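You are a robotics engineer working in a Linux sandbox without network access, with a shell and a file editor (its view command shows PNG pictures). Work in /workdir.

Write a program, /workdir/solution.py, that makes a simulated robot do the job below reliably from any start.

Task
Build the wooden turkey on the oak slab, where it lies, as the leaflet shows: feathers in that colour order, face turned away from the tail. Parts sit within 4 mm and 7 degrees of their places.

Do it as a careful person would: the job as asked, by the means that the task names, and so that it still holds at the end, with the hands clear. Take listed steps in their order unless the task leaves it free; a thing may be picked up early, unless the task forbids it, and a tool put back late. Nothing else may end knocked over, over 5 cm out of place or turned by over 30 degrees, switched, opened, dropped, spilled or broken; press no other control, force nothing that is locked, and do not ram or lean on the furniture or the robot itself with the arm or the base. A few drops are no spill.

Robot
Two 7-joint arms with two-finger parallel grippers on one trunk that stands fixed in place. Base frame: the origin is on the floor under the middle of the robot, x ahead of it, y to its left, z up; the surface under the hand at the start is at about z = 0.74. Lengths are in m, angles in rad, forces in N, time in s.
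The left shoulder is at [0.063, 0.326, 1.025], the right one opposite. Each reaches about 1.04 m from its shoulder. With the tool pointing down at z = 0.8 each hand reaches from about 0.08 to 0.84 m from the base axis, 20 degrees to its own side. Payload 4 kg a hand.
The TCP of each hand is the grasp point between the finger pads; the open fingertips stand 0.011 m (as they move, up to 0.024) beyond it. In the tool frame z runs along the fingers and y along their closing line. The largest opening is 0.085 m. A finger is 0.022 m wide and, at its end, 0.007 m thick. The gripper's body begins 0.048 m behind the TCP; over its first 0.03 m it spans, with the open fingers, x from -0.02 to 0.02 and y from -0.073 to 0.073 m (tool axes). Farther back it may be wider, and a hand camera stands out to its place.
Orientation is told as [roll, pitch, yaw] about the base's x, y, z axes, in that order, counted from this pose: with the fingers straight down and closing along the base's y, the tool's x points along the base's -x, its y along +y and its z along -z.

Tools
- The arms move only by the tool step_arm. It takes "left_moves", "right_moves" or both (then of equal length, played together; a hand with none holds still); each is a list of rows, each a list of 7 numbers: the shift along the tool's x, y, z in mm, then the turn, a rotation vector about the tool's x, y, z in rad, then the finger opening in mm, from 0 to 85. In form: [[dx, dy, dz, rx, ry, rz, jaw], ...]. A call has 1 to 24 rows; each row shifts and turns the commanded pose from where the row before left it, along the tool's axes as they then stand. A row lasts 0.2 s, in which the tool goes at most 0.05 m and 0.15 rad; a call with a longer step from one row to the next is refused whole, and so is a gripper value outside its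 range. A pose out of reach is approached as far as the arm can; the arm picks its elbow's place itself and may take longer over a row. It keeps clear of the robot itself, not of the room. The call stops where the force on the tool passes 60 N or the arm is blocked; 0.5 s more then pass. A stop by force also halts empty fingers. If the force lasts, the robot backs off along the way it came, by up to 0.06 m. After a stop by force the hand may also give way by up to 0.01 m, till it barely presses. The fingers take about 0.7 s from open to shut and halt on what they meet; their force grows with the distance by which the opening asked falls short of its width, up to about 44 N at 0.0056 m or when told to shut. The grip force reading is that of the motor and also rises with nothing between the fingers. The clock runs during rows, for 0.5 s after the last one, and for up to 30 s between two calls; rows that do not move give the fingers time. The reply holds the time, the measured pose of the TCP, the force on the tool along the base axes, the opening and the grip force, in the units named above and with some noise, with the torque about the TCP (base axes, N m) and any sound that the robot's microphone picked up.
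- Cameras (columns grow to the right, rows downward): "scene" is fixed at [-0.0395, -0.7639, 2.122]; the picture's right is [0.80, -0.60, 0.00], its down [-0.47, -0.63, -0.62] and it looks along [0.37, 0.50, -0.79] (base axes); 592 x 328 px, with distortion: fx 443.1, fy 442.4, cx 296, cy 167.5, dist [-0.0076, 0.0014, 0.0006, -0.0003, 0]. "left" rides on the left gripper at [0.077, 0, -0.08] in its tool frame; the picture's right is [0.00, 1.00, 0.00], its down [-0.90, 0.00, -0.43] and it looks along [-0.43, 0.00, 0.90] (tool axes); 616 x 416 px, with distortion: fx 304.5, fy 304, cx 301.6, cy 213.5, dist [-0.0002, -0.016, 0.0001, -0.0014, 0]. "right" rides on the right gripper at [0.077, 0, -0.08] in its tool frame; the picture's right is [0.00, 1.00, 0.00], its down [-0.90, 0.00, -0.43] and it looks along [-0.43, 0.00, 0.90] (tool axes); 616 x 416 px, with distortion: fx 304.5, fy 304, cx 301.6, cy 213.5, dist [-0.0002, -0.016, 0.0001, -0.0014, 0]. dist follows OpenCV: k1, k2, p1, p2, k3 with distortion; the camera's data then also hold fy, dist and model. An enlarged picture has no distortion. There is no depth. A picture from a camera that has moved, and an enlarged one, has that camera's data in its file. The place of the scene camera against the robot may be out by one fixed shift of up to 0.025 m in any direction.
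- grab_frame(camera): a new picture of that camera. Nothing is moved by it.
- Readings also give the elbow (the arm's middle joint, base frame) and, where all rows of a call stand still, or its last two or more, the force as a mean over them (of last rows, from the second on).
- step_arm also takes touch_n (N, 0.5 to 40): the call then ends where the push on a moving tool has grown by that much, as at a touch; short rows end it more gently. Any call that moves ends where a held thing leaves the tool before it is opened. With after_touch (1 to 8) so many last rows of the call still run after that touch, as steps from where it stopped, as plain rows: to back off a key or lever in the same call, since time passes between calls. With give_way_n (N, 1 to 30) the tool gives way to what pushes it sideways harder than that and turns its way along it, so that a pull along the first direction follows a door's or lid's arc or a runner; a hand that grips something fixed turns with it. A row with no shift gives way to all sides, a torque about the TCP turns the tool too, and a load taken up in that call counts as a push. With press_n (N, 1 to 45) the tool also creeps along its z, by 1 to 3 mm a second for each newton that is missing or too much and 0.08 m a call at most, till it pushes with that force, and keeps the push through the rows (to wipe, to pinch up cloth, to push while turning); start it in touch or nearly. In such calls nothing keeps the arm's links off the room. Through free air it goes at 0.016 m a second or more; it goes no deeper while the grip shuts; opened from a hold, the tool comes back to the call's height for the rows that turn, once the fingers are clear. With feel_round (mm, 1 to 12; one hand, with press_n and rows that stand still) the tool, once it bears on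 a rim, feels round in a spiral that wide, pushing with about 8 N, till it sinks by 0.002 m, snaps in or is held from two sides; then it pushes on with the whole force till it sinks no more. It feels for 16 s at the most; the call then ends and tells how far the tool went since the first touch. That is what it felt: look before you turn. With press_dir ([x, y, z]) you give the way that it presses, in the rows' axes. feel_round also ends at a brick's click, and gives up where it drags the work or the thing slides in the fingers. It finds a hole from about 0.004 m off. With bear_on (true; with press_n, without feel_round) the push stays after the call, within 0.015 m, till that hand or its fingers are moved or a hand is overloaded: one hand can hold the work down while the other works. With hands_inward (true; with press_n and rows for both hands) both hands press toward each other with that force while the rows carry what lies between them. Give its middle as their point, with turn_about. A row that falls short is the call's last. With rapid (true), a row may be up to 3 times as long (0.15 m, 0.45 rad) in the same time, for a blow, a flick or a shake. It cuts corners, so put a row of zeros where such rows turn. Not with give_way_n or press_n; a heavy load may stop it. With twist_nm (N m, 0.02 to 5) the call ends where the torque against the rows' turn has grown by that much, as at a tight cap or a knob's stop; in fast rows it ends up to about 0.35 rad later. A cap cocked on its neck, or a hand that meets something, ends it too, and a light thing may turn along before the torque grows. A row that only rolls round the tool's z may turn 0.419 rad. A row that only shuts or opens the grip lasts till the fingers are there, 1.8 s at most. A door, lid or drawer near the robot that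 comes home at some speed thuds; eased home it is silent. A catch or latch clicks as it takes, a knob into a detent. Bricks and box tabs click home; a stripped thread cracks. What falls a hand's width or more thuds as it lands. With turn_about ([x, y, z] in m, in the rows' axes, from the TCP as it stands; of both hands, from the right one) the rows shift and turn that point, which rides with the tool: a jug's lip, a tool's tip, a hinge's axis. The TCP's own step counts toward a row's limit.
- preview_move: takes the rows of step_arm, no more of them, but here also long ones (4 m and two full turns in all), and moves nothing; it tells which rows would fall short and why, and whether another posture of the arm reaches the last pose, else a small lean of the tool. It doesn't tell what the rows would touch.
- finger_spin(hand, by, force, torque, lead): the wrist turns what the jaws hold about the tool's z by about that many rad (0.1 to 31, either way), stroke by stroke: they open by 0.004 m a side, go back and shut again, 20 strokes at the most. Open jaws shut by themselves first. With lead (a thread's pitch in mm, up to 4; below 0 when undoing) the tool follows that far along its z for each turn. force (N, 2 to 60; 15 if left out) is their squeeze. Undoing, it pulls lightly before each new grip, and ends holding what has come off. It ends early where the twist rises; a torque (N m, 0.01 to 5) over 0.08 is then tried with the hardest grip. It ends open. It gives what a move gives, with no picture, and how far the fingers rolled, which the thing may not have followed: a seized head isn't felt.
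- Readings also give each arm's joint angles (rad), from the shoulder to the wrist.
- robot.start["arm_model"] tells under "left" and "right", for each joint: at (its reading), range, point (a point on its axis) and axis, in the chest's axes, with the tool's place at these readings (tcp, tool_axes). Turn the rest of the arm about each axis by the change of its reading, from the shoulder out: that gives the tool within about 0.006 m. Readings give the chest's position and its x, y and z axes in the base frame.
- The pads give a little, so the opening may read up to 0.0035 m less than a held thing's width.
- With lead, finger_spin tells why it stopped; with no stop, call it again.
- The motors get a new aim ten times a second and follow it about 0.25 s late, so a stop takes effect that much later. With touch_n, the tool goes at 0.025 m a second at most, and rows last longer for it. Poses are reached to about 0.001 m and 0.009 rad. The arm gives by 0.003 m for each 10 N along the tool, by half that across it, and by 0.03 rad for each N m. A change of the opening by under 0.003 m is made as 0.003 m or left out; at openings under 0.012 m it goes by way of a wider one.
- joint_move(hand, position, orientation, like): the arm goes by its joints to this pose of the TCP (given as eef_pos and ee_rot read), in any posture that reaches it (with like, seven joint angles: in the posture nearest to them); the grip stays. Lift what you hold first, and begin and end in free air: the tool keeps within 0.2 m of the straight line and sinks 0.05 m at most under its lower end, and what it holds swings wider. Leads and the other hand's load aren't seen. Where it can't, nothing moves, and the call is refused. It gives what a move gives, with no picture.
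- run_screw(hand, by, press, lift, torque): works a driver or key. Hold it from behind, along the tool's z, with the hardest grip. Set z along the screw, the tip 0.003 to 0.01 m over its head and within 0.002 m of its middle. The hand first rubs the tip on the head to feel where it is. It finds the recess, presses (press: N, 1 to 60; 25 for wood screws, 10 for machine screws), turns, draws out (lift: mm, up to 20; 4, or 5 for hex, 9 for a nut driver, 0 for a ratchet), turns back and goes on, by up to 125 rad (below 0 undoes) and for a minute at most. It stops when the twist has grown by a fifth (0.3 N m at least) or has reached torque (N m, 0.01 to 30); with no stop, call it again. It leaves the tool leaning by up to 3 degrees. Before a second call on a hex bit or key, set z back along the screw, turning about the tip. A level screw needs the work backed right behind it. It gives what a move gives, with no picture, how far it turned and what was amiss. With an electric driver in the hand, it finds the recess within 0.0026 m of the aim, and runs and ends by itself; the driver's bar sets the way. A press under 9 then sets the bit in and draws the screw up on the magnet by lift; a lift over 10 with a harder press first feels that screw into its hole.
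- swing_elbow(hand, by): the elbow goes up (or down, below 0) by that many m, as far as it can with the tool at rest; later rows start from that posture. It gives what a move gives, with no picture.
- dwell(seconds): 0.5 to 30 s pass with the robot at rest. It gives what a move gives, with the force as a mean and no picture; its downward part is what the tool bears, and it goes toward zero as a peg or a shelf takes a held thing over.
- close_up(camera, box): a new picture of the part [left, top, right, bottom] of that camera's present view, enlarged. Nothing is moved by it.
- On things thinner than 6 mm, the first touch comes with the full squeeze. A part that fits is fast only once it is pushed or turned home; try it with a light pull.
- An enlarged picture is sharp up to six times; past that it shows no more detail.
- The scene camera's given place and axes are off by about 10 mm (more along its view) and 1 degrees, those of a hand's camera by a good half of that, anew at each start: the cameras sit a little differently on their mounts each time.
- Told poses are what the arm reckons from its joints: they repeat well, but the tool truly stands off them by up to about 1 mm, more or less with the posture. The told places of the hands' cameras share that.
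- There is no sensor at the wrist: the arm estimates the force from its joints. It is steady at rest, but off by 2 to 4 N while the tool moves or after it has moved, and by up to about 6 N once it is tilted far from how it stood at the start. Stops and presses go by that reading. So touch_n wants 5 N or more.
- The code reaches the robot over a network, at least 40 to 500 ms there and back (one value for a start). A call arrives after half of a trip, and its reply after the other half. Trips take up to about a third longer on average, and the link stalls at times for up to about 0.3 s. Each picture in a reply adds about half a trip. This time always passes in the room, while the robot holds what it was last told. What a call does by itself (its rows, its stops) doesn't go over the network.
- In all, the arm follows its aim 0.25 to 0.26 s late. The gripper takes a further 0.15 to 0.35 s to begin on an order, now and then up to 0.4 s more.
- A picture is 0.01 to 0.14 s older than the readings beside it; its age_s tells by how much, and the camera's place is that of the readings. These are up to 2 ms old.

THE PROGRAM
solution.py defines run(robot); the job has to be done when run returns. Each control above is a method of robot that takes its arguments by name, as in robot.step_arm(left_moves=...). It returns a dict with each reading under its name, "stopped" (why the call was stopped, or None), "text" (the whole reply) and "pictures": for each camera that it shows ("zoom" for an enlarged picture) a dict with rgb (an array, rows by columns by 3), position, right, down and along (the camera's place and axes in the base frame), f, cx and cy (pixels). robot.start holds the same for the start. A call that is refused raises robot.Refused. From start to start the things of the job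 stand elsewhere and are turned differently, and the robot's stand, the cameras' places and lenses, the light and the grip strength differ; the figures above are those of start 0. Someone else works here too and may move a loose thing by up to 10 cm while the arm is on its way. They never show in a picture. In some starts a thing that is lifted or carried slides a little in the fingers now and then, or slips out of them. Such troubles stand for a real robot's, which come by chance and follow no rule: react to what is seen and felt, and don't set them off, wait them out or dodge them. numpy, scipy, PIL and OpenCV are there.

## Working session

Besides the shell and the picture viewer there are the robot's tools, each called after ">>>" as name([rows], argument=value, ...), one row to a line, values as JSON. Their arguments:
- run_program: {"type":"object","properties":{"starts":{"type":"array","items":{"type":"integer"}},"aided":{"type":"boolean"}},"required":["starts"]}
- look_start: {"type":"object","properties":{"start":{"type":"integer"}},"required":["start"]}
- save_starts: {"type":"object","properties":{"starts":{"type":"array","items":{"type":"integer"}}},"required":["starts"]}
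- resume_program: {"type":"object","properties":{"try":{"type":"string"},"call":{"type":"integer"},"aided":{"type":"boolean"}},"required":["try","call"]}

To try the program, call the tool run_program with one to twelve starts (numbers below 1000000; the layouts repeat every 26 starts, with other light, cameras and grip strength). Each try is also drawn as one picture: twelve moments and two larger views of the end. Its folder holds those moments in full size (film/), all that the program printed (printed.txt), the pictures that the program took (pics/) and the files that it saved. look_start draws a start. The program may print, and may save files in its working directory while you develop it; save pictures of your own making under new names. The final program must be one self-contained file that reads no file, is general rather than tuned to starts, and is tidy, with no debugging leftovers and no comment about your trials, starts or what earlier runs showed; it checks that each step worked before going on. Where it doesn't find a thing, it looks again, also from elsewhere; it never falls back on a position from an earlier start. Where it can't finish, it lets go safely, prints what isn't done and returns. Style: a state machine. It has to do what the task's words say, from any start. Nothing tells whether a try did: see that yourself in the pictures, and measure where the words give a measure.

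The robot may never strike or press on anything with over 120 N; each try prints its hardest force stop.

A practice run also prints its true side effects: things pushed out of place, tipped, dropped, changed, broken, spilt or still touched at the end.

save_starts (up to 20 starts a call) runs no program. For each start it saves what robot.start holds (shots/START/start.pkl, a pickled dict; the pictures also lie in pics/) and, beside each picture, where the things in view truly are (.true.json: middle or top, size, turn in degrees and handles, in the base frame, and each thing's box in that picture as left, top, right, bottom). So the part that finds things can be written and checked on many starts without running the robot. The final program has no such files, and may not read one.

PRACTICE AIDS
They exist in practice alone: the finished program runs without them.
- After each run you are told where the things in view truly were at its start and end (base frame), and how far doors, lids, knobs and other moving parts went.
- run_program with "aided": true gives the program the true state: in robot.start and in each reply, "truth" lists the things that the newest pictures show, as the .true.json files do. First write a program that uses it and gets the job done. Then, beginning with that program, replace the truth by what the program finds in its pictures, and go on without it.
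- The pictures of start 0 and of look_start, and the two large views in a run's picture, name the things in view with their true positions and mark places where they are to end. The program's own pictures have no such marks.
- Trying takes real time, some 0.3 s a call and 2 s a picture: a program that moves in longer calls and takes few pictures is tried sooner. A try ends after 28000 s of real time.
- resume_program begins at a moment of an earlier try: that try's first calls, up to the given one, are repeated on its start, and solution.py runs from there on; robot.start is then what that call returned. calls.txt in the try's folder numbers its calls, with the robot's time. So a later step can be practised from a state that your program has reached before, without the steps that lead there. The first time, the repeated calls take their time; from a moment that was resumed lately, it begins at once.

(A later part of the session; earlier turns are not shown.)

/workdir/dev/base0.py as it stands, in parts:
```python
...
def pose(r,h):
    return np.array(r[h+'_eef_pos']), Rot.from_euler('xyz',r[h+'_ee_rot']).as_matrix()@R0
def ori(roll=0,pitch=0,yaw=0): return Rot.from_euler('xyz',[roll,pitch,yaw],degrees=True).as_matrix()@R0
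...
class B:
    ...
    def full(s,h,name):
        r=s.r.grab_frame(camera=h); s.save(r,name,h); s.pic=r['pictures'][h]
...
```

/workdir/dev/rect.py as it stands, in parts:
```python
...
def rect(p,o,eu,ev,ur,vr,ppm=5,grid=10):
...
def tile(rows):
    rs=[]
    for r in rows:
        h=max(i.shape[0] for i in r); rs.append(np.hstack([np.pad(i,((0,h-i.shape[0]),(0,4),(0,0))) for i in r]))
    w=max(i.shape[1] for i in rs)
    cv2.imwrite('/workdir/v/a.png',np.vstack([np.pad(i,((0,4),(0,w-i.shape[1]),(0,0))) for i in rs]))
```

View /workdir/v/a.png

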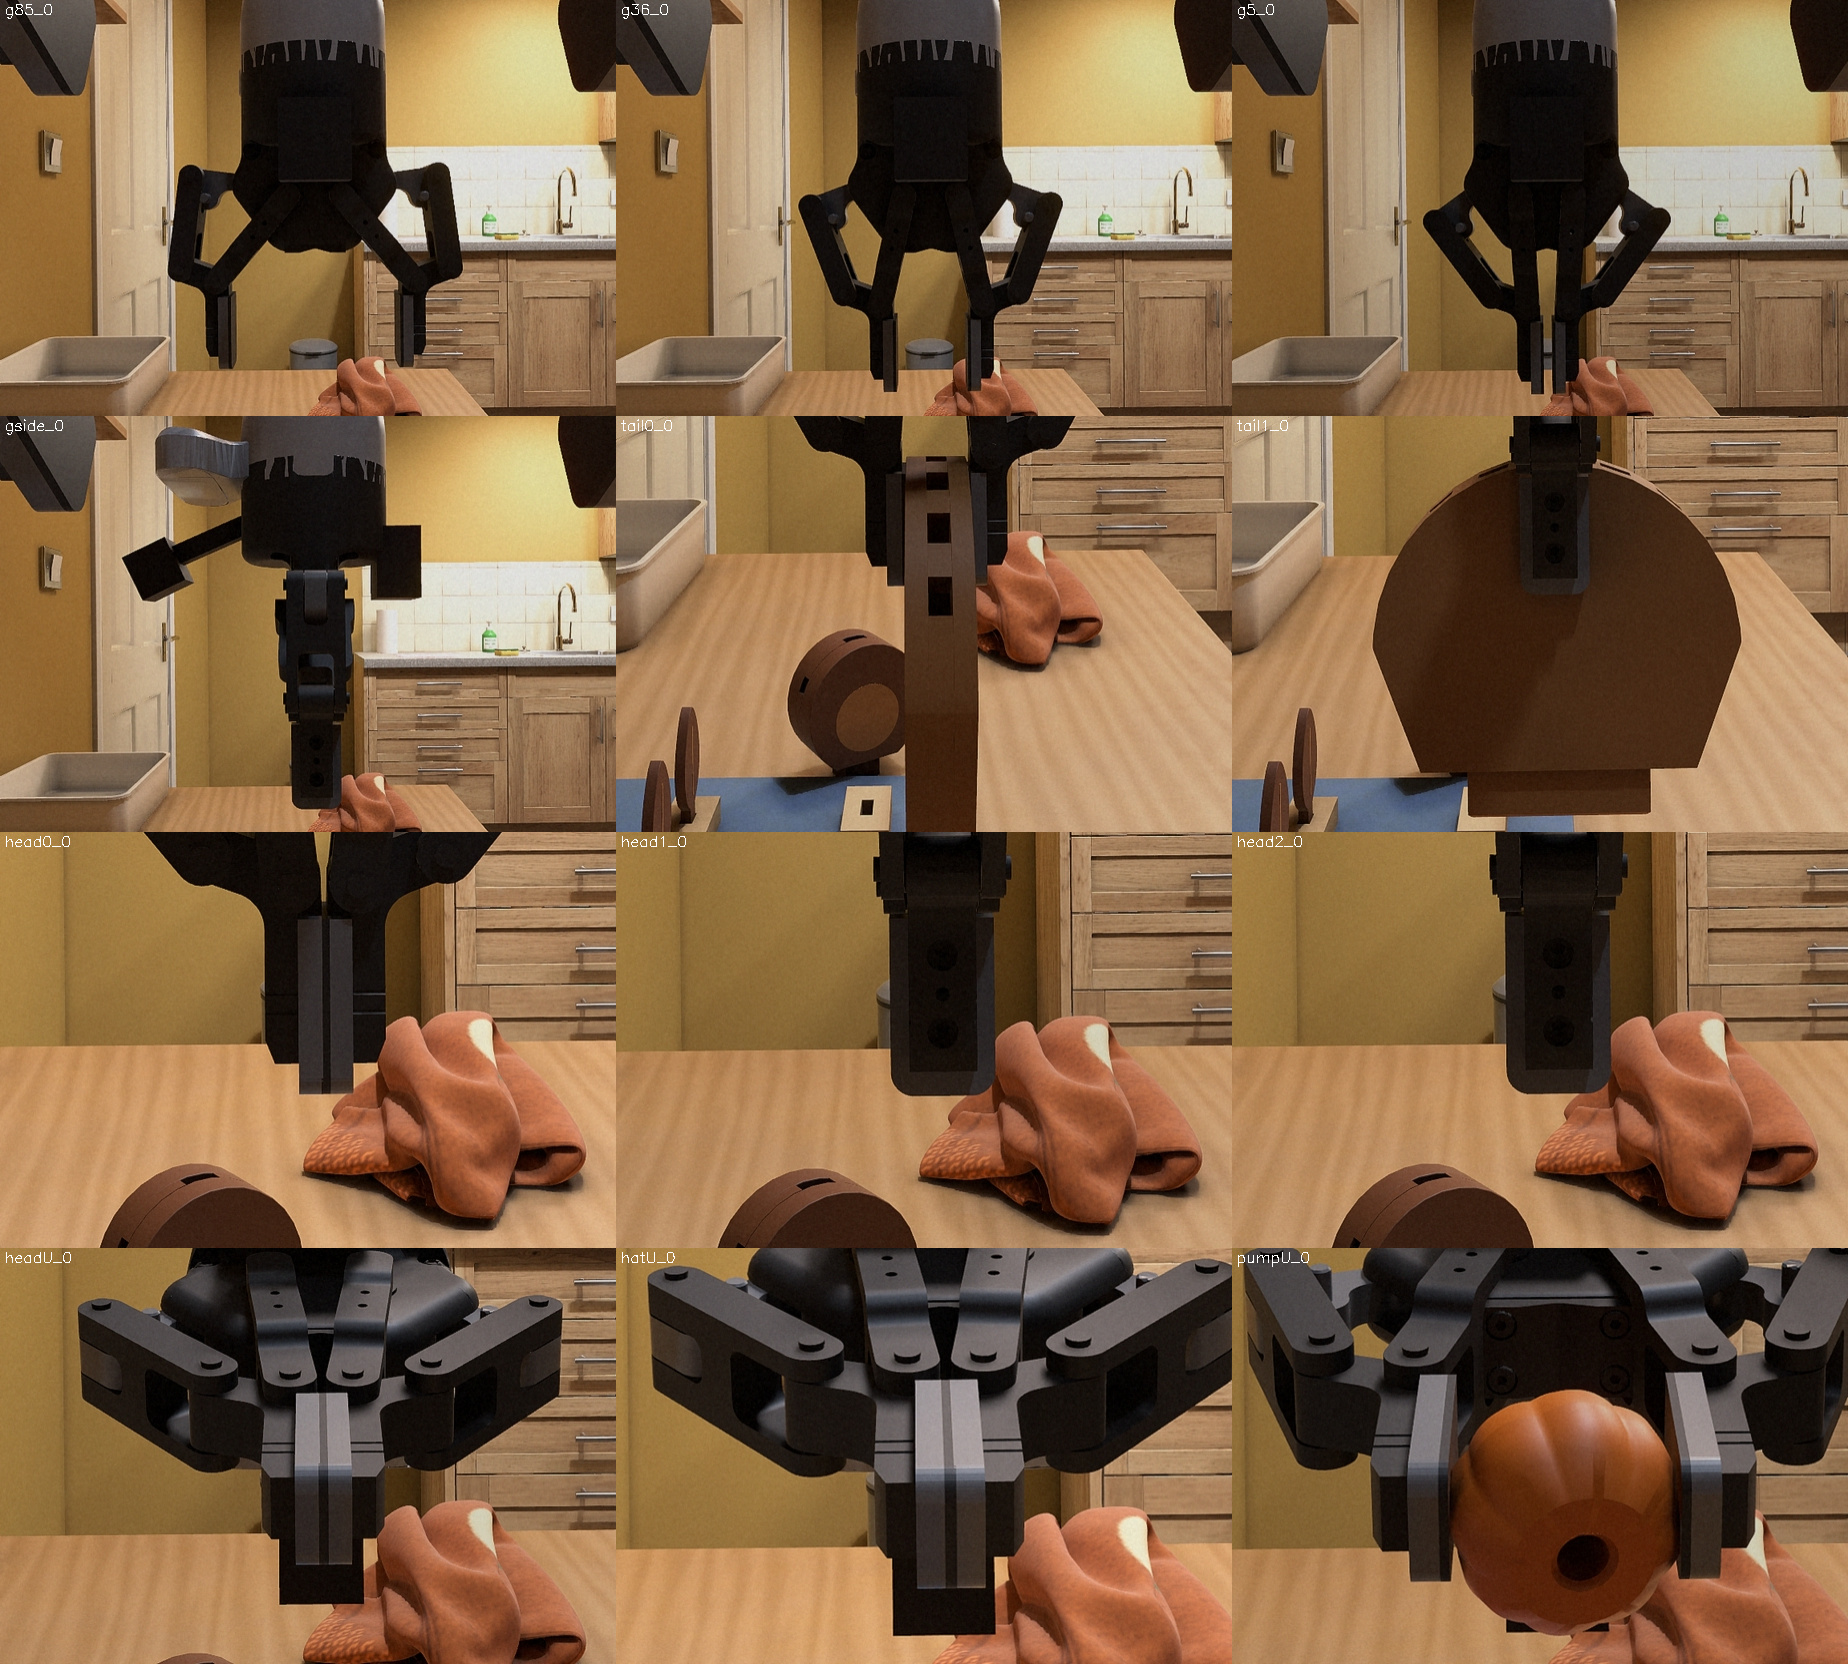

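```bash
mkdir -p /workdir/src; cd /workdir/src; cat > 10_geom.py <<'E'
# ---------------------------------------------------------------- geometry

MM = 1e-3
DEG = np.pi / 180
EX, EY, EZ = np.eye(3)


def rot(axis, degrees):
    return cv2.Rodrigues(np.asarray(axis, float) * degrees * DEG)[0]


def rotvec(matrix):
    return Rotation.from_matrix(matrix).as_rotvec()


def pose(turn=None, at=(0, 0, 0)):
    out = np.eye(4)
    if turn is not None:
        out[:3, :3] = turn
    out[:3, 3] = at
    return out


def shift(x=0.0, y=0.0, z=0.0):
    """A pure shift, given in mm."""
    return pose(at=(x * MM, y * MM, z * MM))


def spin(axis, degrees):
    return pose(rot(axis, degrees))


def inv(t):
    return pose(t[:3, :3].T, -t[:3, :3].T @ t[:3, 3])


def apply(t, points):
    return points @ t[:3, :3].T + t[:3, 3]


def exp6(step):
    return pose(cv2.Rodrigues(np.array(step[3:], float))[0], step[:3])


def log6(t):
    return np.r_[t[:3, 3], rotvec(t[:3, :3])]


def gap(a, b):
    """Distance (m) and angle (rad) between two poses."""
    d = log6(inv(a) @ b)
    return np.linalg.norm(d[:3]), np.linalg.norm(d[3:])


def between(a, b, share):
    return a @ exp6(share * log6(inv(a) @ b))


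def unit(v):
    return v / np.maximum(np.linalg.norm(v, axis=-1, keepdims=True), 1e-12)


def spread(a, b, spacing):
    count = max(1, round(np.linalg.norm(b - a) / spacing))
    return a + np.outer((np.arange(count) + 0.5) / count, b - a)


class Solid:
    """The convex hull of some points given in mm."""

    def __init__(self, points, tint=None):
        self.hull = ConvexHull(np.asarray(points, float) * MM)
        self.corners = self.hull.points[self.hull.vertices]
        self.planes = np.unique(self.hull.equations.round(6), axis=0)
        self.centre = (self.corners.min(0) + self.corners.max(0)) / 2
        self.radius = np.linalg.norm(self.corners - self.centre, axis=1).max()
        self.tint = tint

    def edges(self):
        hull, normals = self.hull, self.hull.equations[:, :3]
        for i, (triangle, others) in enumerate(zip(hull.simplices, hull.neighbors)):
            for k, j in enumerate(others):
                if j > i and normals[i] @ normals[j] < 1 - 1e-6:
                    a, b = hull.points[np.delete(triangle, k)]
                    yield a, b, normals[i], normals[j]

    def distance(self, points):
        """A lower bound of the distance to the solid, negative inside it."""
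        return (points @ self.planes[:, :3].T + self.planes[:, 3]).max(-1)

    def span(self, origin, rays, shrink=0.0):
        """Where the rays from origin enter and leave, in ray lengths."""
        room = -(self.planes[:, :3] @ origin + self.planes[:, 3]) - shrink
        slope = rays @ self.planes[:, :3].T
        slope[np.abs(slope) < 1e-12] = 1e-12
        reach = room / slope
        return np.where(slope < 0, reach, -np.inf).max(1), np.where(slope > 0, reach, np.inf).min(1)

    def skin(self, spacing):
        """Points all over the surface."""
        points = [self.corners]
        for a, b, c in self.hull.points[self.hull.simplices]:
            n = int(max(np.linalg.norm(b - a), np.linalg.norm(c - a), np.linalg.norm(c - b)) / spacing) + 1
            i, j = np.nonzero(np.add.outer(np.arange(n + 1), np.arange(n + 1)) <= n)
            points.append(a + np.outer(i / n, b - a) + np.outer(j / n, c - a))
        points = np.vstack(points)
        return points[np.unique(np.round(points / spacing), axis=0, return_index=True)[1]]


class Shape:
    """Convex solids and lines drawn on them (mouths of holes, painted marks)."""

    def __init__(self, solids, marks=(), spacing=1.5):
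        self.solids, self.marks, self.spacing = solids, marks, spacing * MM
        self.corners = np.vstack([s.corners for s in solids])
        self.centre = (self.corners.min(0) + self.corners.max(0)) / 2
        self.radius = np.linalg.norm(self.corners - self.centre, axis=1).max()

    @cached_property
    def samples(self):
        """Rows of: point on an edge, its direction, the normals of its two faces, and if it is sharp."""
        rows = []

        def add(a, b, first, second, sharp, others=()):
            points = spread(a, b, self.spacing)
            for other in others:
                points = points[other.distance(points) > 0.05 * MM]
            rest = np.r_[unit(b - a), first, second, sharp]
            rows.append(np.hstack([points, np.tile(rest, (len(points), 1))]))

        for solid in self.solids:
            others = [s for s in self.solids if s is not solid]
            for a, b, first, second in solid.edges():
                add(a, b, first, second, first @ second < 0.75, others)
        for line, normal in self.marks:
            line = np.asarray(line, float) * MM
            for a, b in zip(line[:-1], line[1:]):
                add(a, b, normal, normal, True)
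        return np.vstack(rows)

    @cached_property
    def skin(self):
        return np.vstack([s.skin(max(5 * MM, min(s.radius / 8, 12 * MM))) for s in self.solids])

    def distance(self, points, limit=0.03):
        """Distance of each point from the shape, cut off at limit."""
        out = np.full(len(points), limit)
        close = np.nonzero(((points - self.centre) ** 2).sum(1) < (self.radius + limit) ** 2)[0]
        for solid in self.solids if len(close) else ():
            near = close[((points[close] - solid.centre) ** 2).sum(1) < (solid.radius + limit) ** 2]
            if len(near):
                out[near] = np.minimum(out[near], solid.distance(points[near]))
        return out

    def hides(self, eye, points):
        """Which of the points cannot be seen from eye; all in the shape's axes."""
        rays = points - eye
        way = unit(rays)
        out = np.zeros(len(points), bool)
        for solid in self.solids:
            to = solid.centre - eye
            near = np.nonzero(~out & (to @ to - (way @ to) ** 2 < solid.radius ** 2))[0]
            if len(near):
                enter, leave = solid.span(eye, rays[near], 0.15 * MM)
                out[near] = (enter < np.minimum(leave, 1)) & (leave > 0)
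        return out


def box(x, y, z, tint=None):
    """Each side is a range, or a size about zero."""
    sides = [s if np.ndim(s) else (-s / 2, s / 2) for s in (x, y, z)]
    return Solid(list(product(*sides)), tint)


def plate(thickness, outline, tint=None):
    """An outline of (y, z) points, given for y >= 0 and mirrored, drawn out along x."""
    faces = thickness if np.ndim(thickness) else (-thickness / 2, thickness / 2)
    return Solid([(x, side * y, z) for x in faces for y, z in outline for side in (-1, 1)], tint)


def ring(a, b=None, count=24):
    angles = np.linspace(0, 2 * np.pi, count + 1)
    return np.c_[a * np.cos(angles), (b or a) * np.sin(angles)]


def turned(profile, at=(0, 0), count=24, tint=None):
    """A profile of (radius, z) points turned about the z axis."""
    return Solid([(at[0] + x, at[1] + y, z) for r, z in profile for x, y in ring(r, count=count)], tint)


def arc(radius, height, end, count):
    angles = np.linspace(0, end * DEG, count + 1)
    return list(zip(radius * np.sin(angles), height + radius * np.cos(angles)))


def mouth(frame, x, y):
    """The mark of a hole x by y mm that opens along the z axis of frame."""
    corners = np.array([(-x, -y, 0), (x, -y, 0), (x, y, 0), (-x, y, 0), (-x, -y, 0)]) / 2
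    return apply(frame, corners * MM) / MM, frame[:3, 2]


def on_faces(thickness, line):
    """The marks of a line of (y, z) points painted on both faces of a plate."""
    return [([(side * thickness / 2, y, z) for y, z in line], side * EX) for side in (-1, 1)]


class Frame:
    """A pose that is estimated from pictures; doubt holds its six standard deviations."""

    def __init__(self, where, doubt=None):
        self.put(where, doubt)

    def put(self, where, doubt=None):
        self.pose, self.guess = where.copy(), where.copy()
        self.doubt = None if doubt is None else np.asarray(doubt, float)


def doubt(mm, degrees):
    return np.r_[np.broadcast_to(mm, 3) * MM, np.broadcast_to(degrees, 3) * DEG]


class Thing(Frame):
    def __init__(self, shape, where, doubt=None):
        super().__init__(where, doubt)
        self.shape = shape
E
cat > 30_vision.py <<'E'
# ---------------------------------------------------------------- vision


class View:
    """One picture. The camera's true pose is the told one, corrected by its mount's error."""

    def __init__(self, picture, told, mount, blockers=()):
        self.rgb = np.asarray(picture["rgb"])
        self.image = cv2.GaussianBlur(np.log(self.rgb.astype(np.float32) + 20), (0, 0), 0.8)
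        self.focal = np.array([picture["f"], picture.get("fy", picture["f"])])
        self.middle = np.array([picture["cx"], picture["cy"]]) - PIXEL_CENTRE
        self.lens = picture.get("dist")
        self.told, self.mount, self.blockers = told, mount, list(blockers)

    @property
    def camera(self):
        return self.told.pose @ self.mount.pose

    def project(self, points):
        local = apply(inv(self.camera), points)
        flat = local[..., :2] / np.maximum(local[..., 2:], 1e-3)
        if self.lens is not None:
            k1, k2, p1, p2 = self.lens[:4]
            x, y = np.clip(flat[..., 0], -2, 2), np.clip(flat[..., 1], -2, 2)
            r = x * x + y * y
            grow = 1 + k1 * r + k2 * r * r
            flat = np.stack([x * grow + 2 * p1 * x * y + p2 * (r + 2 * x * x),
                             y * grow + 2 * p2 * x * y + p1 * (r + 2 * y * y)], -1)
        return flat * self.focal + self.middle

    def inside(self, pixels, border=2):
        return ((pixels > border) & (pixels < np.array(self.rgb.shape[1::-1]) - 1 - border)).all(-1)

    def hidden(self, points, things):
        eye = self.camera[:3, 3]
        out = np.zeros(len(points), bool)
        for thing in (*things, *self.blockers):
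            back = inv(thing.pose)
            out[~out] = thing.shape.hides(apply(back, eye), apply(back, points[~out]))
        return out

    def outline(self, thing, others=()):
        """Points on the edges of a thing that this picture shows, and the edges' directions."""
        rows = thing.shape.samples
        to_eye = unit(apply(inv(thing.pose), self.camera[:3, 3]) - rows[:, :3])
        first, second = (rows[:, 6:9] * to_eye).sum(1), (rows[:, 9:12] * to_eye).sum(1)
        shown = (first * second < 0) | ((rows[:, 12] > 0) & (np.minimum(first, second) > 0.08))
        rows = rows[shown & (np.abs((rows[:, 3:6] * to_eye).sum(1)) < 0.95)]
        points, ways = apply(thing.pose, rows[:, :3]), rows[:, 3:6] @ thing.pose[:3, :3].T
        keep = self.inside(self.project(points), 4)
        keep[keep] = ~self.hidden(points[keep], [thing, *(o for o in others if o is not thing)])
        return points[keep], ways[keep]


def camera_pose(picture):
    axes = np.column_stack([picture["right"], picture["down"], picture["along"]])
    return pose(Rotation.from_matrix(axes).as_matrix(), picture["position"])


def sample(image, pixels):
    pixels = pixels.astype(np.float32)
    return cv2.remap(image, pixels[..., 0], pixels[..., 1], cv2.INTER_LINEAR, borderMode=cv2.BORDER_REPLICATE)


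class Matches:
    """For each point of a thing's outline, the picture's edges that lie across from it."""

    def __init__(self, view, thing, points, ways, reach):
        self.view, self.thing, self.points, self.ways = view, thing, points, ways
        camera = view.camera
        self.pixels = view.project(points)
        along = unit(view.project(points + 0.1 * MM * ways) - self.pixels)
        self.across = along[:, ::-1] * (1, -1)
        local = apply(inv(camera), points)
        self.scale = view.focal[0] / local[:, 2]
        slope = np.c_[self.across, -(self.across * local[:, :2]).sum(1) / local[:, 2]]
        self.slope = (slope * self.scale[:, None]) @ camera[:3, :3].T
        width = int(np.clip(reach * np.median(self.scale), 3, 70)) + 2
        steps = np.arange(-width, width + 1)
        lines = self.pixels[:, None] + steps[:, None] * self.across[:, None]
        profile = sum(sample(view.image, lines + side * along[:, None]) for side in (-1.5, 0, 1.5)) / 3
        change = np.linalg.norm(profile[:, 2:] - profile[:, :-2], axis=2) / 2
        left, mid, right = change[:, :-2], change[:, 1:-1], change[:, 2:]
        peak = (mid >= left) & (mid > right)
        place = steps[2:-2] + 0.5 * (left - right) / np.minimum(left - 2 * mid + right, -1e-9) * peak
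        strength = peak * mid ** 3 / (mid ** 3 + EDGE_CONTRAST ** 3)
        order = np.argsort(-strength * (1 + mid) * np.exp(-(place / width) ** 2), axis=1)[:, :6]
        self.place = np.take_along_axis(place, order, 1)
        self.strength = np.take_along_axis(strength, order, 1)

    def jacobian(self, frame_pose):
        turn = frame_pose[:3, :3]
        return np.hstack([self.slope @ turn, np.cross(self.points - frame_pose[:3, 3], self.slope) @ turn])

    def pull(self, moved, blur):
        """How far each point is drawn toward edges near it (pixels), and how firmly (0 to 1)."""
        width = np.maximum(blur * self.scale, 0.7)[:, None]
        off = self.place - moved[..., None]
        weight = self.strength * np.exp(-0.5 * (off / width) ** 2)
        total = weight.sum(-1)
        return (weight * off).sum(-1) / (total + 1e-9), total / (total + 0.15), weight.max(-1)


def match(views, things, others, reach):
    out = []
    for view, thing in product(views, things):
        points, ways = view.outline(thing, [*things, *others])
        if len(points) > 5:
            out.append(Matches(view, thing, points, ways, reach))
    return out


def refine(views, things, others=(), blurs=(2.0, 1.2, 0.7, 0.4, 0.25, 0.25)):
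    """Moves every doubtful frame so that the things' edges fall on those in the pictures.

    blurs (mm) says, round by round, how far off an edge may be. Returns the information matrix's
    inverse for each frame.
    """
    frames = [*things, *(v.told for v in views), *(v.mount for v in views)]
    frames = [f for f in dict.fromkeys(frames) if f.doubt is not None]
    slot = {f: slice(6 * i, 6 * i + 6) for i, f in enumerate(frames)}
    stiffness = np.concatenate([f.doubt for f in frames]) ** -2.0
    for blur in np.array(blurs) * MM:
        found = match(views, things, others, 3 * blur)
        jacobians = []
        for m in found:
            rows = np.zeros((len(m.points), len(stiffness)))
            for frame, where, sign in ((m.thing, m.thing.pose, 1), (m.view.told, m.view.told.pose, -1),
                                       (m.view.mount, m.view.camera, -1)):
                if frame in slot:
                    rows[:, slot[frame]] = sign * m.jacobian(where)
            jacobians.append(rows)
        offset = np.concatenate([log6(inv(f.guess) @ f.pose) for f in frames])
        step = np.zeros(len(stiffness))
        for _ in range(4):
            normal, force = np.diag(stiffness), -stiffness * (offset + step)
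            for m, rows in zip(found, jacobians):
                off, firm, _ = m.pull(rows @ step, blur)
                weight = firm / (1.0 + (np.maximum(0.3 * MM, blur) * m.scale) ** 2)
                normal = normal + rows.T @ (rows * weight[:, None])
                force = force + rows.T @ (weight * off)
            step += np.linalg.solve(normal, force)
        for f in frames:
            f.pose = f.pose @ exp6(step[slot[f]])
    covariance = np.linalg.inv(normal)
    return {f: covariance[slot[f], slot[f]] for f in frames}


def support(views, thing, others=(), blur=0.4):
    """The share of a thing's outline that the pictures bear out, and the number of points tried."""
    found = match(views, [thing], others, 3 * blur * MM)
    if not found:
        return 0.0, 0
    hits = np.concatenate([m.pull(np.zeros(len(m.points)), blur * MM)[2] for m in found])
    return float(hits.mean()), len(hits)
E
cat > 00_head.py <<'E'
from functools import cached_property, lru_cache
from itertools import product

import cv2
import numpy as np
from scipy.spatial import ConvexHull
from scipy.spatial.transform import Rotation

PIXEL_CENTRE = 0.5
EDGE_CONTRAST = 0.025
E
cd ../dev; cat > core.py <<'E'
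import os,pickle,glob
for _f in ('00_head','10_geom','30_vision'): exec(open(f'/workdir/src/{_f}.py').read())
np.set_printoptions(precision=2,suppress=True,linewidth=170)
def load(f): return pickle.load(open(f,'rb'))
def draw(view,things,others=(),scale=1.0):
    im=cv2.resize(view.rgb[:,:,::-1],None,fx=scale,fy=scale,interpolation=cv2.INTER_CUBIC)
    for t in things:
        p,w=view.outline(t,[*things,*others])
        for u in (view.project(p)+0.5)*scale-0.5: cv2.circle(im,(int(u[0]*16),int(u[1]*16)),10,(0,255,0),-1,cv2.LINE_AA,4)
    return im
from rect import tile
def rectv(view,T,ur,vr,ppm=5,grid=10,axes=(1,2),off=0):
    import rect
    c=view.camera; p=dict(rgb=view.rgb,position=c[:3,3],right=c[:3,0],down=c[:3,1],along=c[:3,2],f=view.focal[0],fy=view.focal[1],cx=view.middle[0],cy=view.middle[1])
    if view.lens is not None: p['dist']=view.lens
    n=3-sum(axes)
    return rect.rect(p,T[:3,3]+off*MM*T[:3,n],T[:3,axes[0]],T[:3,axes[1]],ur,vr,ppm,grid)
def fit_dims(par,free,build,sets,rounds=(1.5,1,0.6,0.4,0.25,0.25),verbose=True):
    """sets: list of (views, {kind:[Thing]}, others). joint fit of poses and named dims"""
    from scipy.spatial import cKDTree
    for blur in np.array(rounds)*MM:
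        sh=build(par); alt=[]
        for k in free:
            q=dict(par); q[k]+=0.1; alt.append(build(q))
        frames=[];found=[]
        for views,th,others in sets:
            things=[]
            for kind,l in th.items():
                for t in l: t.shape=sh[kind]; t.kind=kind; things.append(t)
            frames+=[*things,*(v.told for v in views),*(v.mount for v in views)]
            found+=match(views,things,others,3*blur)
        frames=[f for f in dict.fromkeys(frames) if f.doubt is not None]
        slot={f:slice(6*i,6*i+6) for i,f in enumerate(frames)}; n0=6*len(frames)
        stiff=np.r_[np.concatenate([f.doubt for f in frames])**-2.,np.full(len(free),1/1.5**2)]
        disp={}
        for kind in {m.thing.kind for m in found}:
            A=sh[kind].samples; key=lambda S:np.c_[S[:,:3],(S[:,6:9]+S[:,9:12])*0.002,np.abs(S[:,3:6])*0.002]
            D=[]
            for a in alt:
                Bm=a[kind].samples
                if Bm.shape==A.shape and np.allclose(Bm,A,atol=1e-9): D.append(np.zeros((len(A),3))); continue
                dd,j=cKDTree(key(Bm)).query(key(A)); d=Bm[j,:3]-A[:,:3]; t=Bm[j,3:6]
                d-=t*(d*t).sum(1)[:,None]; d[np.linalg.norm(d,axis=1)>0.4*MM]=0; D.append(d/0.1)
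            disp[kind]=(cKDTree(A[:,:3]),np.array(D).reshape(len(free),len(A),3))
        J=[]
        for m in found:
            r=np.zeros((len(m.points),len(stiff)))
            for f,w,s in ((m.thing,m.thing.pose,1),(m.view.told,m.view.told.pose,-1),(m.view.mount,m.view.camera,-1)):
                if f in slot: r[:,slot[f]]=s*m.jacobian(w)
            tr,D=disp[m.thing.kind]; j=tr.query(apply(inv(m.thing.pose),m.points))[1]
            r[:,n0:]=np.einsum('knc,nc->nk',D[:,j],m.slope@m.thing.pose[:3,:3]); J.append(r)
        offs=np.r_[np.concatenate([log6(inv(f.guess)@f.pose) for f in frames]),np.zeros(len(free))]; step=np.zeros(len(stiff))
        for _ in range(4):
            N,F=np.diag(stiff),-stiff*(offs+step); res=[]
            for m,r in zip(found,J):
                off,firm,_=m.pull(r@step,blur); w=firm/(1+(max(0.3*MM,blur)*m.scale)**2)
                N=N+r.T@(r*w[:,None]); F=F+r.T@(w*off); res.append(np.c_[off,firm])
            step+=np.linalg.solve(N,F)
        for f in frames: f.pose=f.pose@exp6(step[slot[f]])
        for k,d in zip(free,step[n0:]): par[k]+=d
    res=np.vstack(res); sd=np.sqrt(np.diag(np.linalg.inv(N)))[n0:]
    if verbose:
        print('rms px',np.sqrt((res[:,0]**2*res[:,1]).sum()/res[:,1].sum()).round(2),'firm',res[:,1].mean().round(2))
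        print('  '.join(f'{k}={par[k]:.2f}({s:.2f})' for k,s in zip(free,sd)))
def tw(T): d=log6(T); return np.r_[d[:3]/MM,d[3:]/DEG]
E
cat > fit1.py <<'E'
from core import *
import core
def build(p):
    def rack(n): return box((p[n+'x']-p[n+'w']/2,p[n+'x']+p[n+'w']/2),(p[n+'y']-p[n+'l']/2,p[n+'y']+p[n+'l']/2),(0,p['rh']))
    board=Shape([box((p['x0'],p['x1']),760,(-8,0))]+[rack(n) for n in 'hbwtfg'],
        [mouth(shift(p['hx'],p['hy'],p['rh']),p['hmx'],p['hmy']),mouth(shift(p['bx'],p['by'],p['rh']),p['bmx'],p['bmy'])],4)
    slab=Shape([Solid([(x,y,z) for x,y in ring(p['sa'],p['sb'],48) for z in (0,p['sh'])]),
        turned([(p['pr'],p['sh']),(p['pr'],p['ph']-1),(p['pr']-1,p['ph'])],(p['px'],p['py']),16)],
        [mouth(shift(p['mtx'],0,p['sh']),p['mtw'],p['mtl']),mouth(shift(p['mbx'],0,p['sh']),p['mbw'],p['mbl'])],2)
    return dict(board=board,slab=slab)
par=dict(x0=-105,x1=195,rh=18,hx=-50,hy=-310,hw=28,hl=50,bx=-50,by=-190,bw=50,bl=70,wx=55,wy=-267.5,ww=28,wl=115,tx=160,ty=-260,tw=34,tl=120,fx=-55,fy=230,fw=28,fl=160,gx=65,gy=260,gw=28,gl=220,hmx=7,hmy=17,bmx=21,bmy=27,
 sa=85,sb=115,sh=30,pr=4,ph=46,px=-27,py=-75,mtx=40,mtw=15,mtl=61,mbx=-25,mbw=21,mbl=27)
D='../runs/006_start8/'; D5='../runs/005_start8/'
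mount={h:Frame(np.eye(4),doubt(6,0.6)) for h in('left','right')}
def views(d,name,extra=()):
    ps=[load(f'{d}{name}.pkl')]+[load(f) for f in sorted(glob.glob(f'{d}{name}_[0-9].pkl'))]
    told=Frame(camera_pose(ps[-1]),doubt(0.6,0.08))
    return [View(p,told,mount[p['hand']]) for p in ps]
if __name__=='__main__':
    V=[];
    for n in [f'c{h}{i}' for h in 'RL' for i in range(4)]:
        if os.path.exists(D+n+'.pkl'): V+=views(D,n)
    V+=views(D5,'stands')+views(D5,'feathB')+views(D5,'feathA')+views(D5,'tailA')+views(D5,'slabB')
    print(len(V))
    S=pose(at=(0.59,-0.025,0.748)); sh=build(par)
    board=Thing(sh['board'],S,doubt(0.3,0.02)); slab=Thing(sh['slab'],S,doubt((1,1,0.01),(0.01,0.01,0.5)))
    import time; t=time.time()
    refine(V,[board,slab],blurs=(6,4,3,2,1.5)); print(time.time()-t)
    for h in mount: print(h,tw(mount[h].pose))
    fit_dims(par,[k for k in par],build,[(V,dict(board=[board],slab=[slab]),[])],rounds=(1.5,1,0.7,0.5,0.3,0.25,0.25))
    for h in mount: print(h,tw(mount[h].pose))
    print('board',tw(inv(S)@board.pose),'slab',tw(inv(S)@slab.pose))
    for f in dict.fromkeys(v.told for v in V): print(tw(inv(f.guess)@f.pose))
    pickle.dump({h:mount[h].pose for h in mount},open('mount8.pkl','wb'))
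    tile([[draw(V[i],[board,slab]) for i in (0,1,2)],[draw(V[i],[board,slab]) for i in (12,14,24)]])
E
python3 fit1.py
```

```text
43
2.04949951171875
left [3.8  2.21 6.23 0.28 0.02 0.31]
right [ 4.18 -1.97  4.76  0.18 -0.12  0.22]
rms px 0.39 firm 0.77
x0=-105.69(0.15)  x1=193.95(0.18)  rh=16.81(0.07)  hx=-50.75(0.17)  hy=-310.08(0.13)  hw=27.99(0.11)  hl=50.66(0.17)  bx=-50.74(0.16)  by=-191.06(0.11)  bw=50.45(0.09)  bl=71.30(0.12)  wx=53.81(0.17)  wy=-267.90(0.11)  ww=27.79(0.12)  wl=114.50(0.17)  tx=160.10(0.19)  ty=-260.71(0.10)  tw=39.47(0.16)  tl=120.82(0.13)  fx=-56.13(0.15)  fy=229.86(0.12)  fw=27.98(0.06)  fl=159.78(0.15)  gx=63.67(0.16)  gy=259.77(0.11)  gw=28.14(0.09)  gl=219.71(0.18)  hmx=6.79(0.21)  hmy=16.25(0.38)  bmx=21.08(0.14)  bmy=26.08(0.21)  sa=85.00(0.03)  sb=115.01(0.04)  sh=31.09(0.09)  pr=3.95(0.02)  ph=45.25(0.11)  px=-28.01(0.04)  py=-74.04(0.04)  mtx=40.02(0.02)  mtw=14.81(0.03)  mtl=60.88(0.07)  mbx=-22.05(0.03)  mbw=20.84(0.05)  mbl=26.88(0.05)
left [3.53 1.98 5.54 0.17 0.03 0.31]
right [ 4.08 -2.17  3.85  0.09 -0.1   0.2 ]
board [ 0.13 -0.18 -1.13 -0.05  0.01 -0.02] slab [-0.67 -0.31  0.    0.01 -0.   -0.02]
[-0.14  0.65 -0.03  0.03  0.   -0.03]
[-0.16 -0.43 -0.45  0.    0.01  0.03]
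[-0.44 -0.15 -0.08  0.03  0.05  0.02]
[ 1.06 -0.68 -0.42  0.03  0.03 -0.01]
[ 0.63 -0.24 -0.06  0.02 -0.01 -0.01]
[-0.36 -0.14 -0.05  0.01 -0.03 -0.03]
[-0.15 -0.29 -0.55  0.01  0.02  0.02]
[-1.19  1.12  0.46 -0.06 -0.   -0.03]
[-0.44  0.53  0.04 -0.02 -0.01 -0.04]
[ 0.95 -0.85  0.6  -0.04 -0.03 -0.02]
[ 0.15  0.42 -0.36  0.07  0.07  0.08]
[ 0.28 -0.1   0.68 -0.09 -0.09 -0.02]
[-0.12  0.16  0.29  0.02  0.02  0.05]
```

```bash
cd /workdir/dev; sed -i "s/(0,p\['rh'\]))/(0,p[n+'h']))/; s/shift(p\['hx'\],p\['hy'\],p\['rh'\])/shift(p['hx'],p['hy'],p['hh'])/; s/shift(p\['bx'\],p\['by'\],p\['rh'\])/shift(p['bx'],p['by'],p['bh'])/; s/rh=18,/hh=17,bh=17,wh=17,th=17,fh=17,gh=17,/; s/tw=34/tw=40/; s/sh=30/sh=32/; s/mbx=-25/mbx=-22/;s/px=-27,py=-75/px=-28,py=-74/" fit1.py; sed -i "s/\[k for k in par\]/[k for k in par if k!='sh']/; s/doubt((1,1,0.01),(0.01,0.01,0.5))/doubt((1,1,0.3),(0.01,0.01,0.5))/; s/^    for f in dict.fromkeys/    if 0:\n      for f in dict.fromkeys/" fit1.py; python3 fit1.py; sed -i 's/PIXEL_CENTRE = 0.5/PIXEL_CENTRE = 0.0/' ../src/00_head.py; python3 fit1.py | grep -v "^x0"
```

```text
43
1.367727518081665
left [3.75 2.68 4.89 0.19 0.02 0.34]
right [ 4.07 -1.15  3.17  0.14 -0.11  0.25]
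rms px 0.38 firm 0.77
x0=-105.49(0.16)  x1=194.27(0.19)  hh=16.58(0.26)  bh=18.59(0.13)  wh=16.22(0.19)  th=18.06(0.16)  fh=16.43(0.09)  gh=16.37(0.10)  hx=-50.64(0.17)  hy=-310.33(0.17)  hw=28.07(0.11)  hl=50.11(0.17)  bx=-50.69(0.16)  by=-190.28(0.11)  bw=50.09(0.09)  bl=70.03(0.11)  wx=54.34(0.19)  wy=-267.75(0.12)  ww=27.79(0.12)  wl=115.14(0.19)  tx=159.45(0.22)  ty=-260.37(0.11)  tw=39.88(0.16)  tl=120.30(0.14)  fx=-55.80(0.17)  fy=230.04(0.12)  fw=28.03(0.06)  fl=159.97(0.15)  gx=64.21(0.18)  gy=260.05(0.12)  gw=28.08(0.09)  gl=219.80(0.18)  hmx=6.81(0.21)  hmy=16.94(0.30)  bmx=20.89(0.14)  bmy=26.97(0.17)  sa=84.91(0.03)  sb=114.90(0.04)  pr=3.94(0.02)  ph=46.19(0.07)  px=-27.99(0.04)  py=-73.99(0.04)  mtx=39.98(0.02)  mtw=14.80(0.03)  mtl=60.84(0.07)  mbx=-22.04(0.03)  mbw=20.82(0.05)  mbl=26.86(0.05)
left [3.66 2.69 4.91 0.19 0.02 0.31]
right [ 4.29 -1.32  3.29  0.13 -0.13  0.21]
board [-0.02 -0.18 -0.43 -0.02  0.01 -0.01] slab [-0.67 -0.28  0.2   0.01 -0.   -0.03]
43
2.1202101707458496
left [3.71 2.71 4.75 0.13 0.09 0.32]
right [ 4.02 -1.15  3.09  0.08 -0.05  0.26]
rms px 0.42 firm 0.77
left [3.36 2.47 4.79 0.12 0.09 0.29]
right [ 4.05 -1.65  3.12  0.05 -0.04  0.22]
board [ 0.1  -0.25 -0.54 -0.03  0.   -0.01] slab [-0.93 -0.36  0.29  0.01 -0.01 -0.  ]
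```

```bash
cd /workdir/dev; sed -i 's/PIXEL_CENTRE = 0.0/PIXEL_CENTRE = 0.5/' ../src/00_head.py; python3 fit1.py >/dev/null; cat > f2.py <<'E'
from fit1 import *
for h,m in load('mount8.pkl').items(): mount[h].put(m)
R0=np.diag([-1.,1,-1])
def tool(name,h):
    r=load(D+name+'_r.pkl'); return pose(Rotation.from_euler('xyz',r[h+'_ee_rot']).as_matrix()@R0,r[h+'_eef_pos'])
FL=spin(EX,180)
if __name__=='__main__':
    a=[rectv(views(D,n)[1],tool(n,'right')@FL,(-85,85),(-30,200),2.7,10) for n in('g85','g5')]
    a.append(rectv(views(D,'gside')[1],tool('gside','right')@FL,(-70,120),(-30,200),2.7,10,axes=(0,2)))
    b=[rectv(views(D,'tail1')[1],tool('tail1','right')@FL,(-65,65),(-110,25),4,10,axes=(0,2),off=-10),
       rectv(views(D,'wing1')[1],tool('wing1','right')@FL,(-25,25),(-75,25),5.5,10,axes=(0,2),off=-3),
       rectv(views(D,'fe1')[1],tool('fe1','left')@FL,(-25,25),(-100,25),5,10,axes=(0,2),off=-3),
       rectv(views(D,'pump1')[1],tool('pump1','right')@FL,(-25,25),(-45,25),7,10,axes=(0,2))]
    tile([a,b])
E
python3 f2.py
```

```text
(no output)
```

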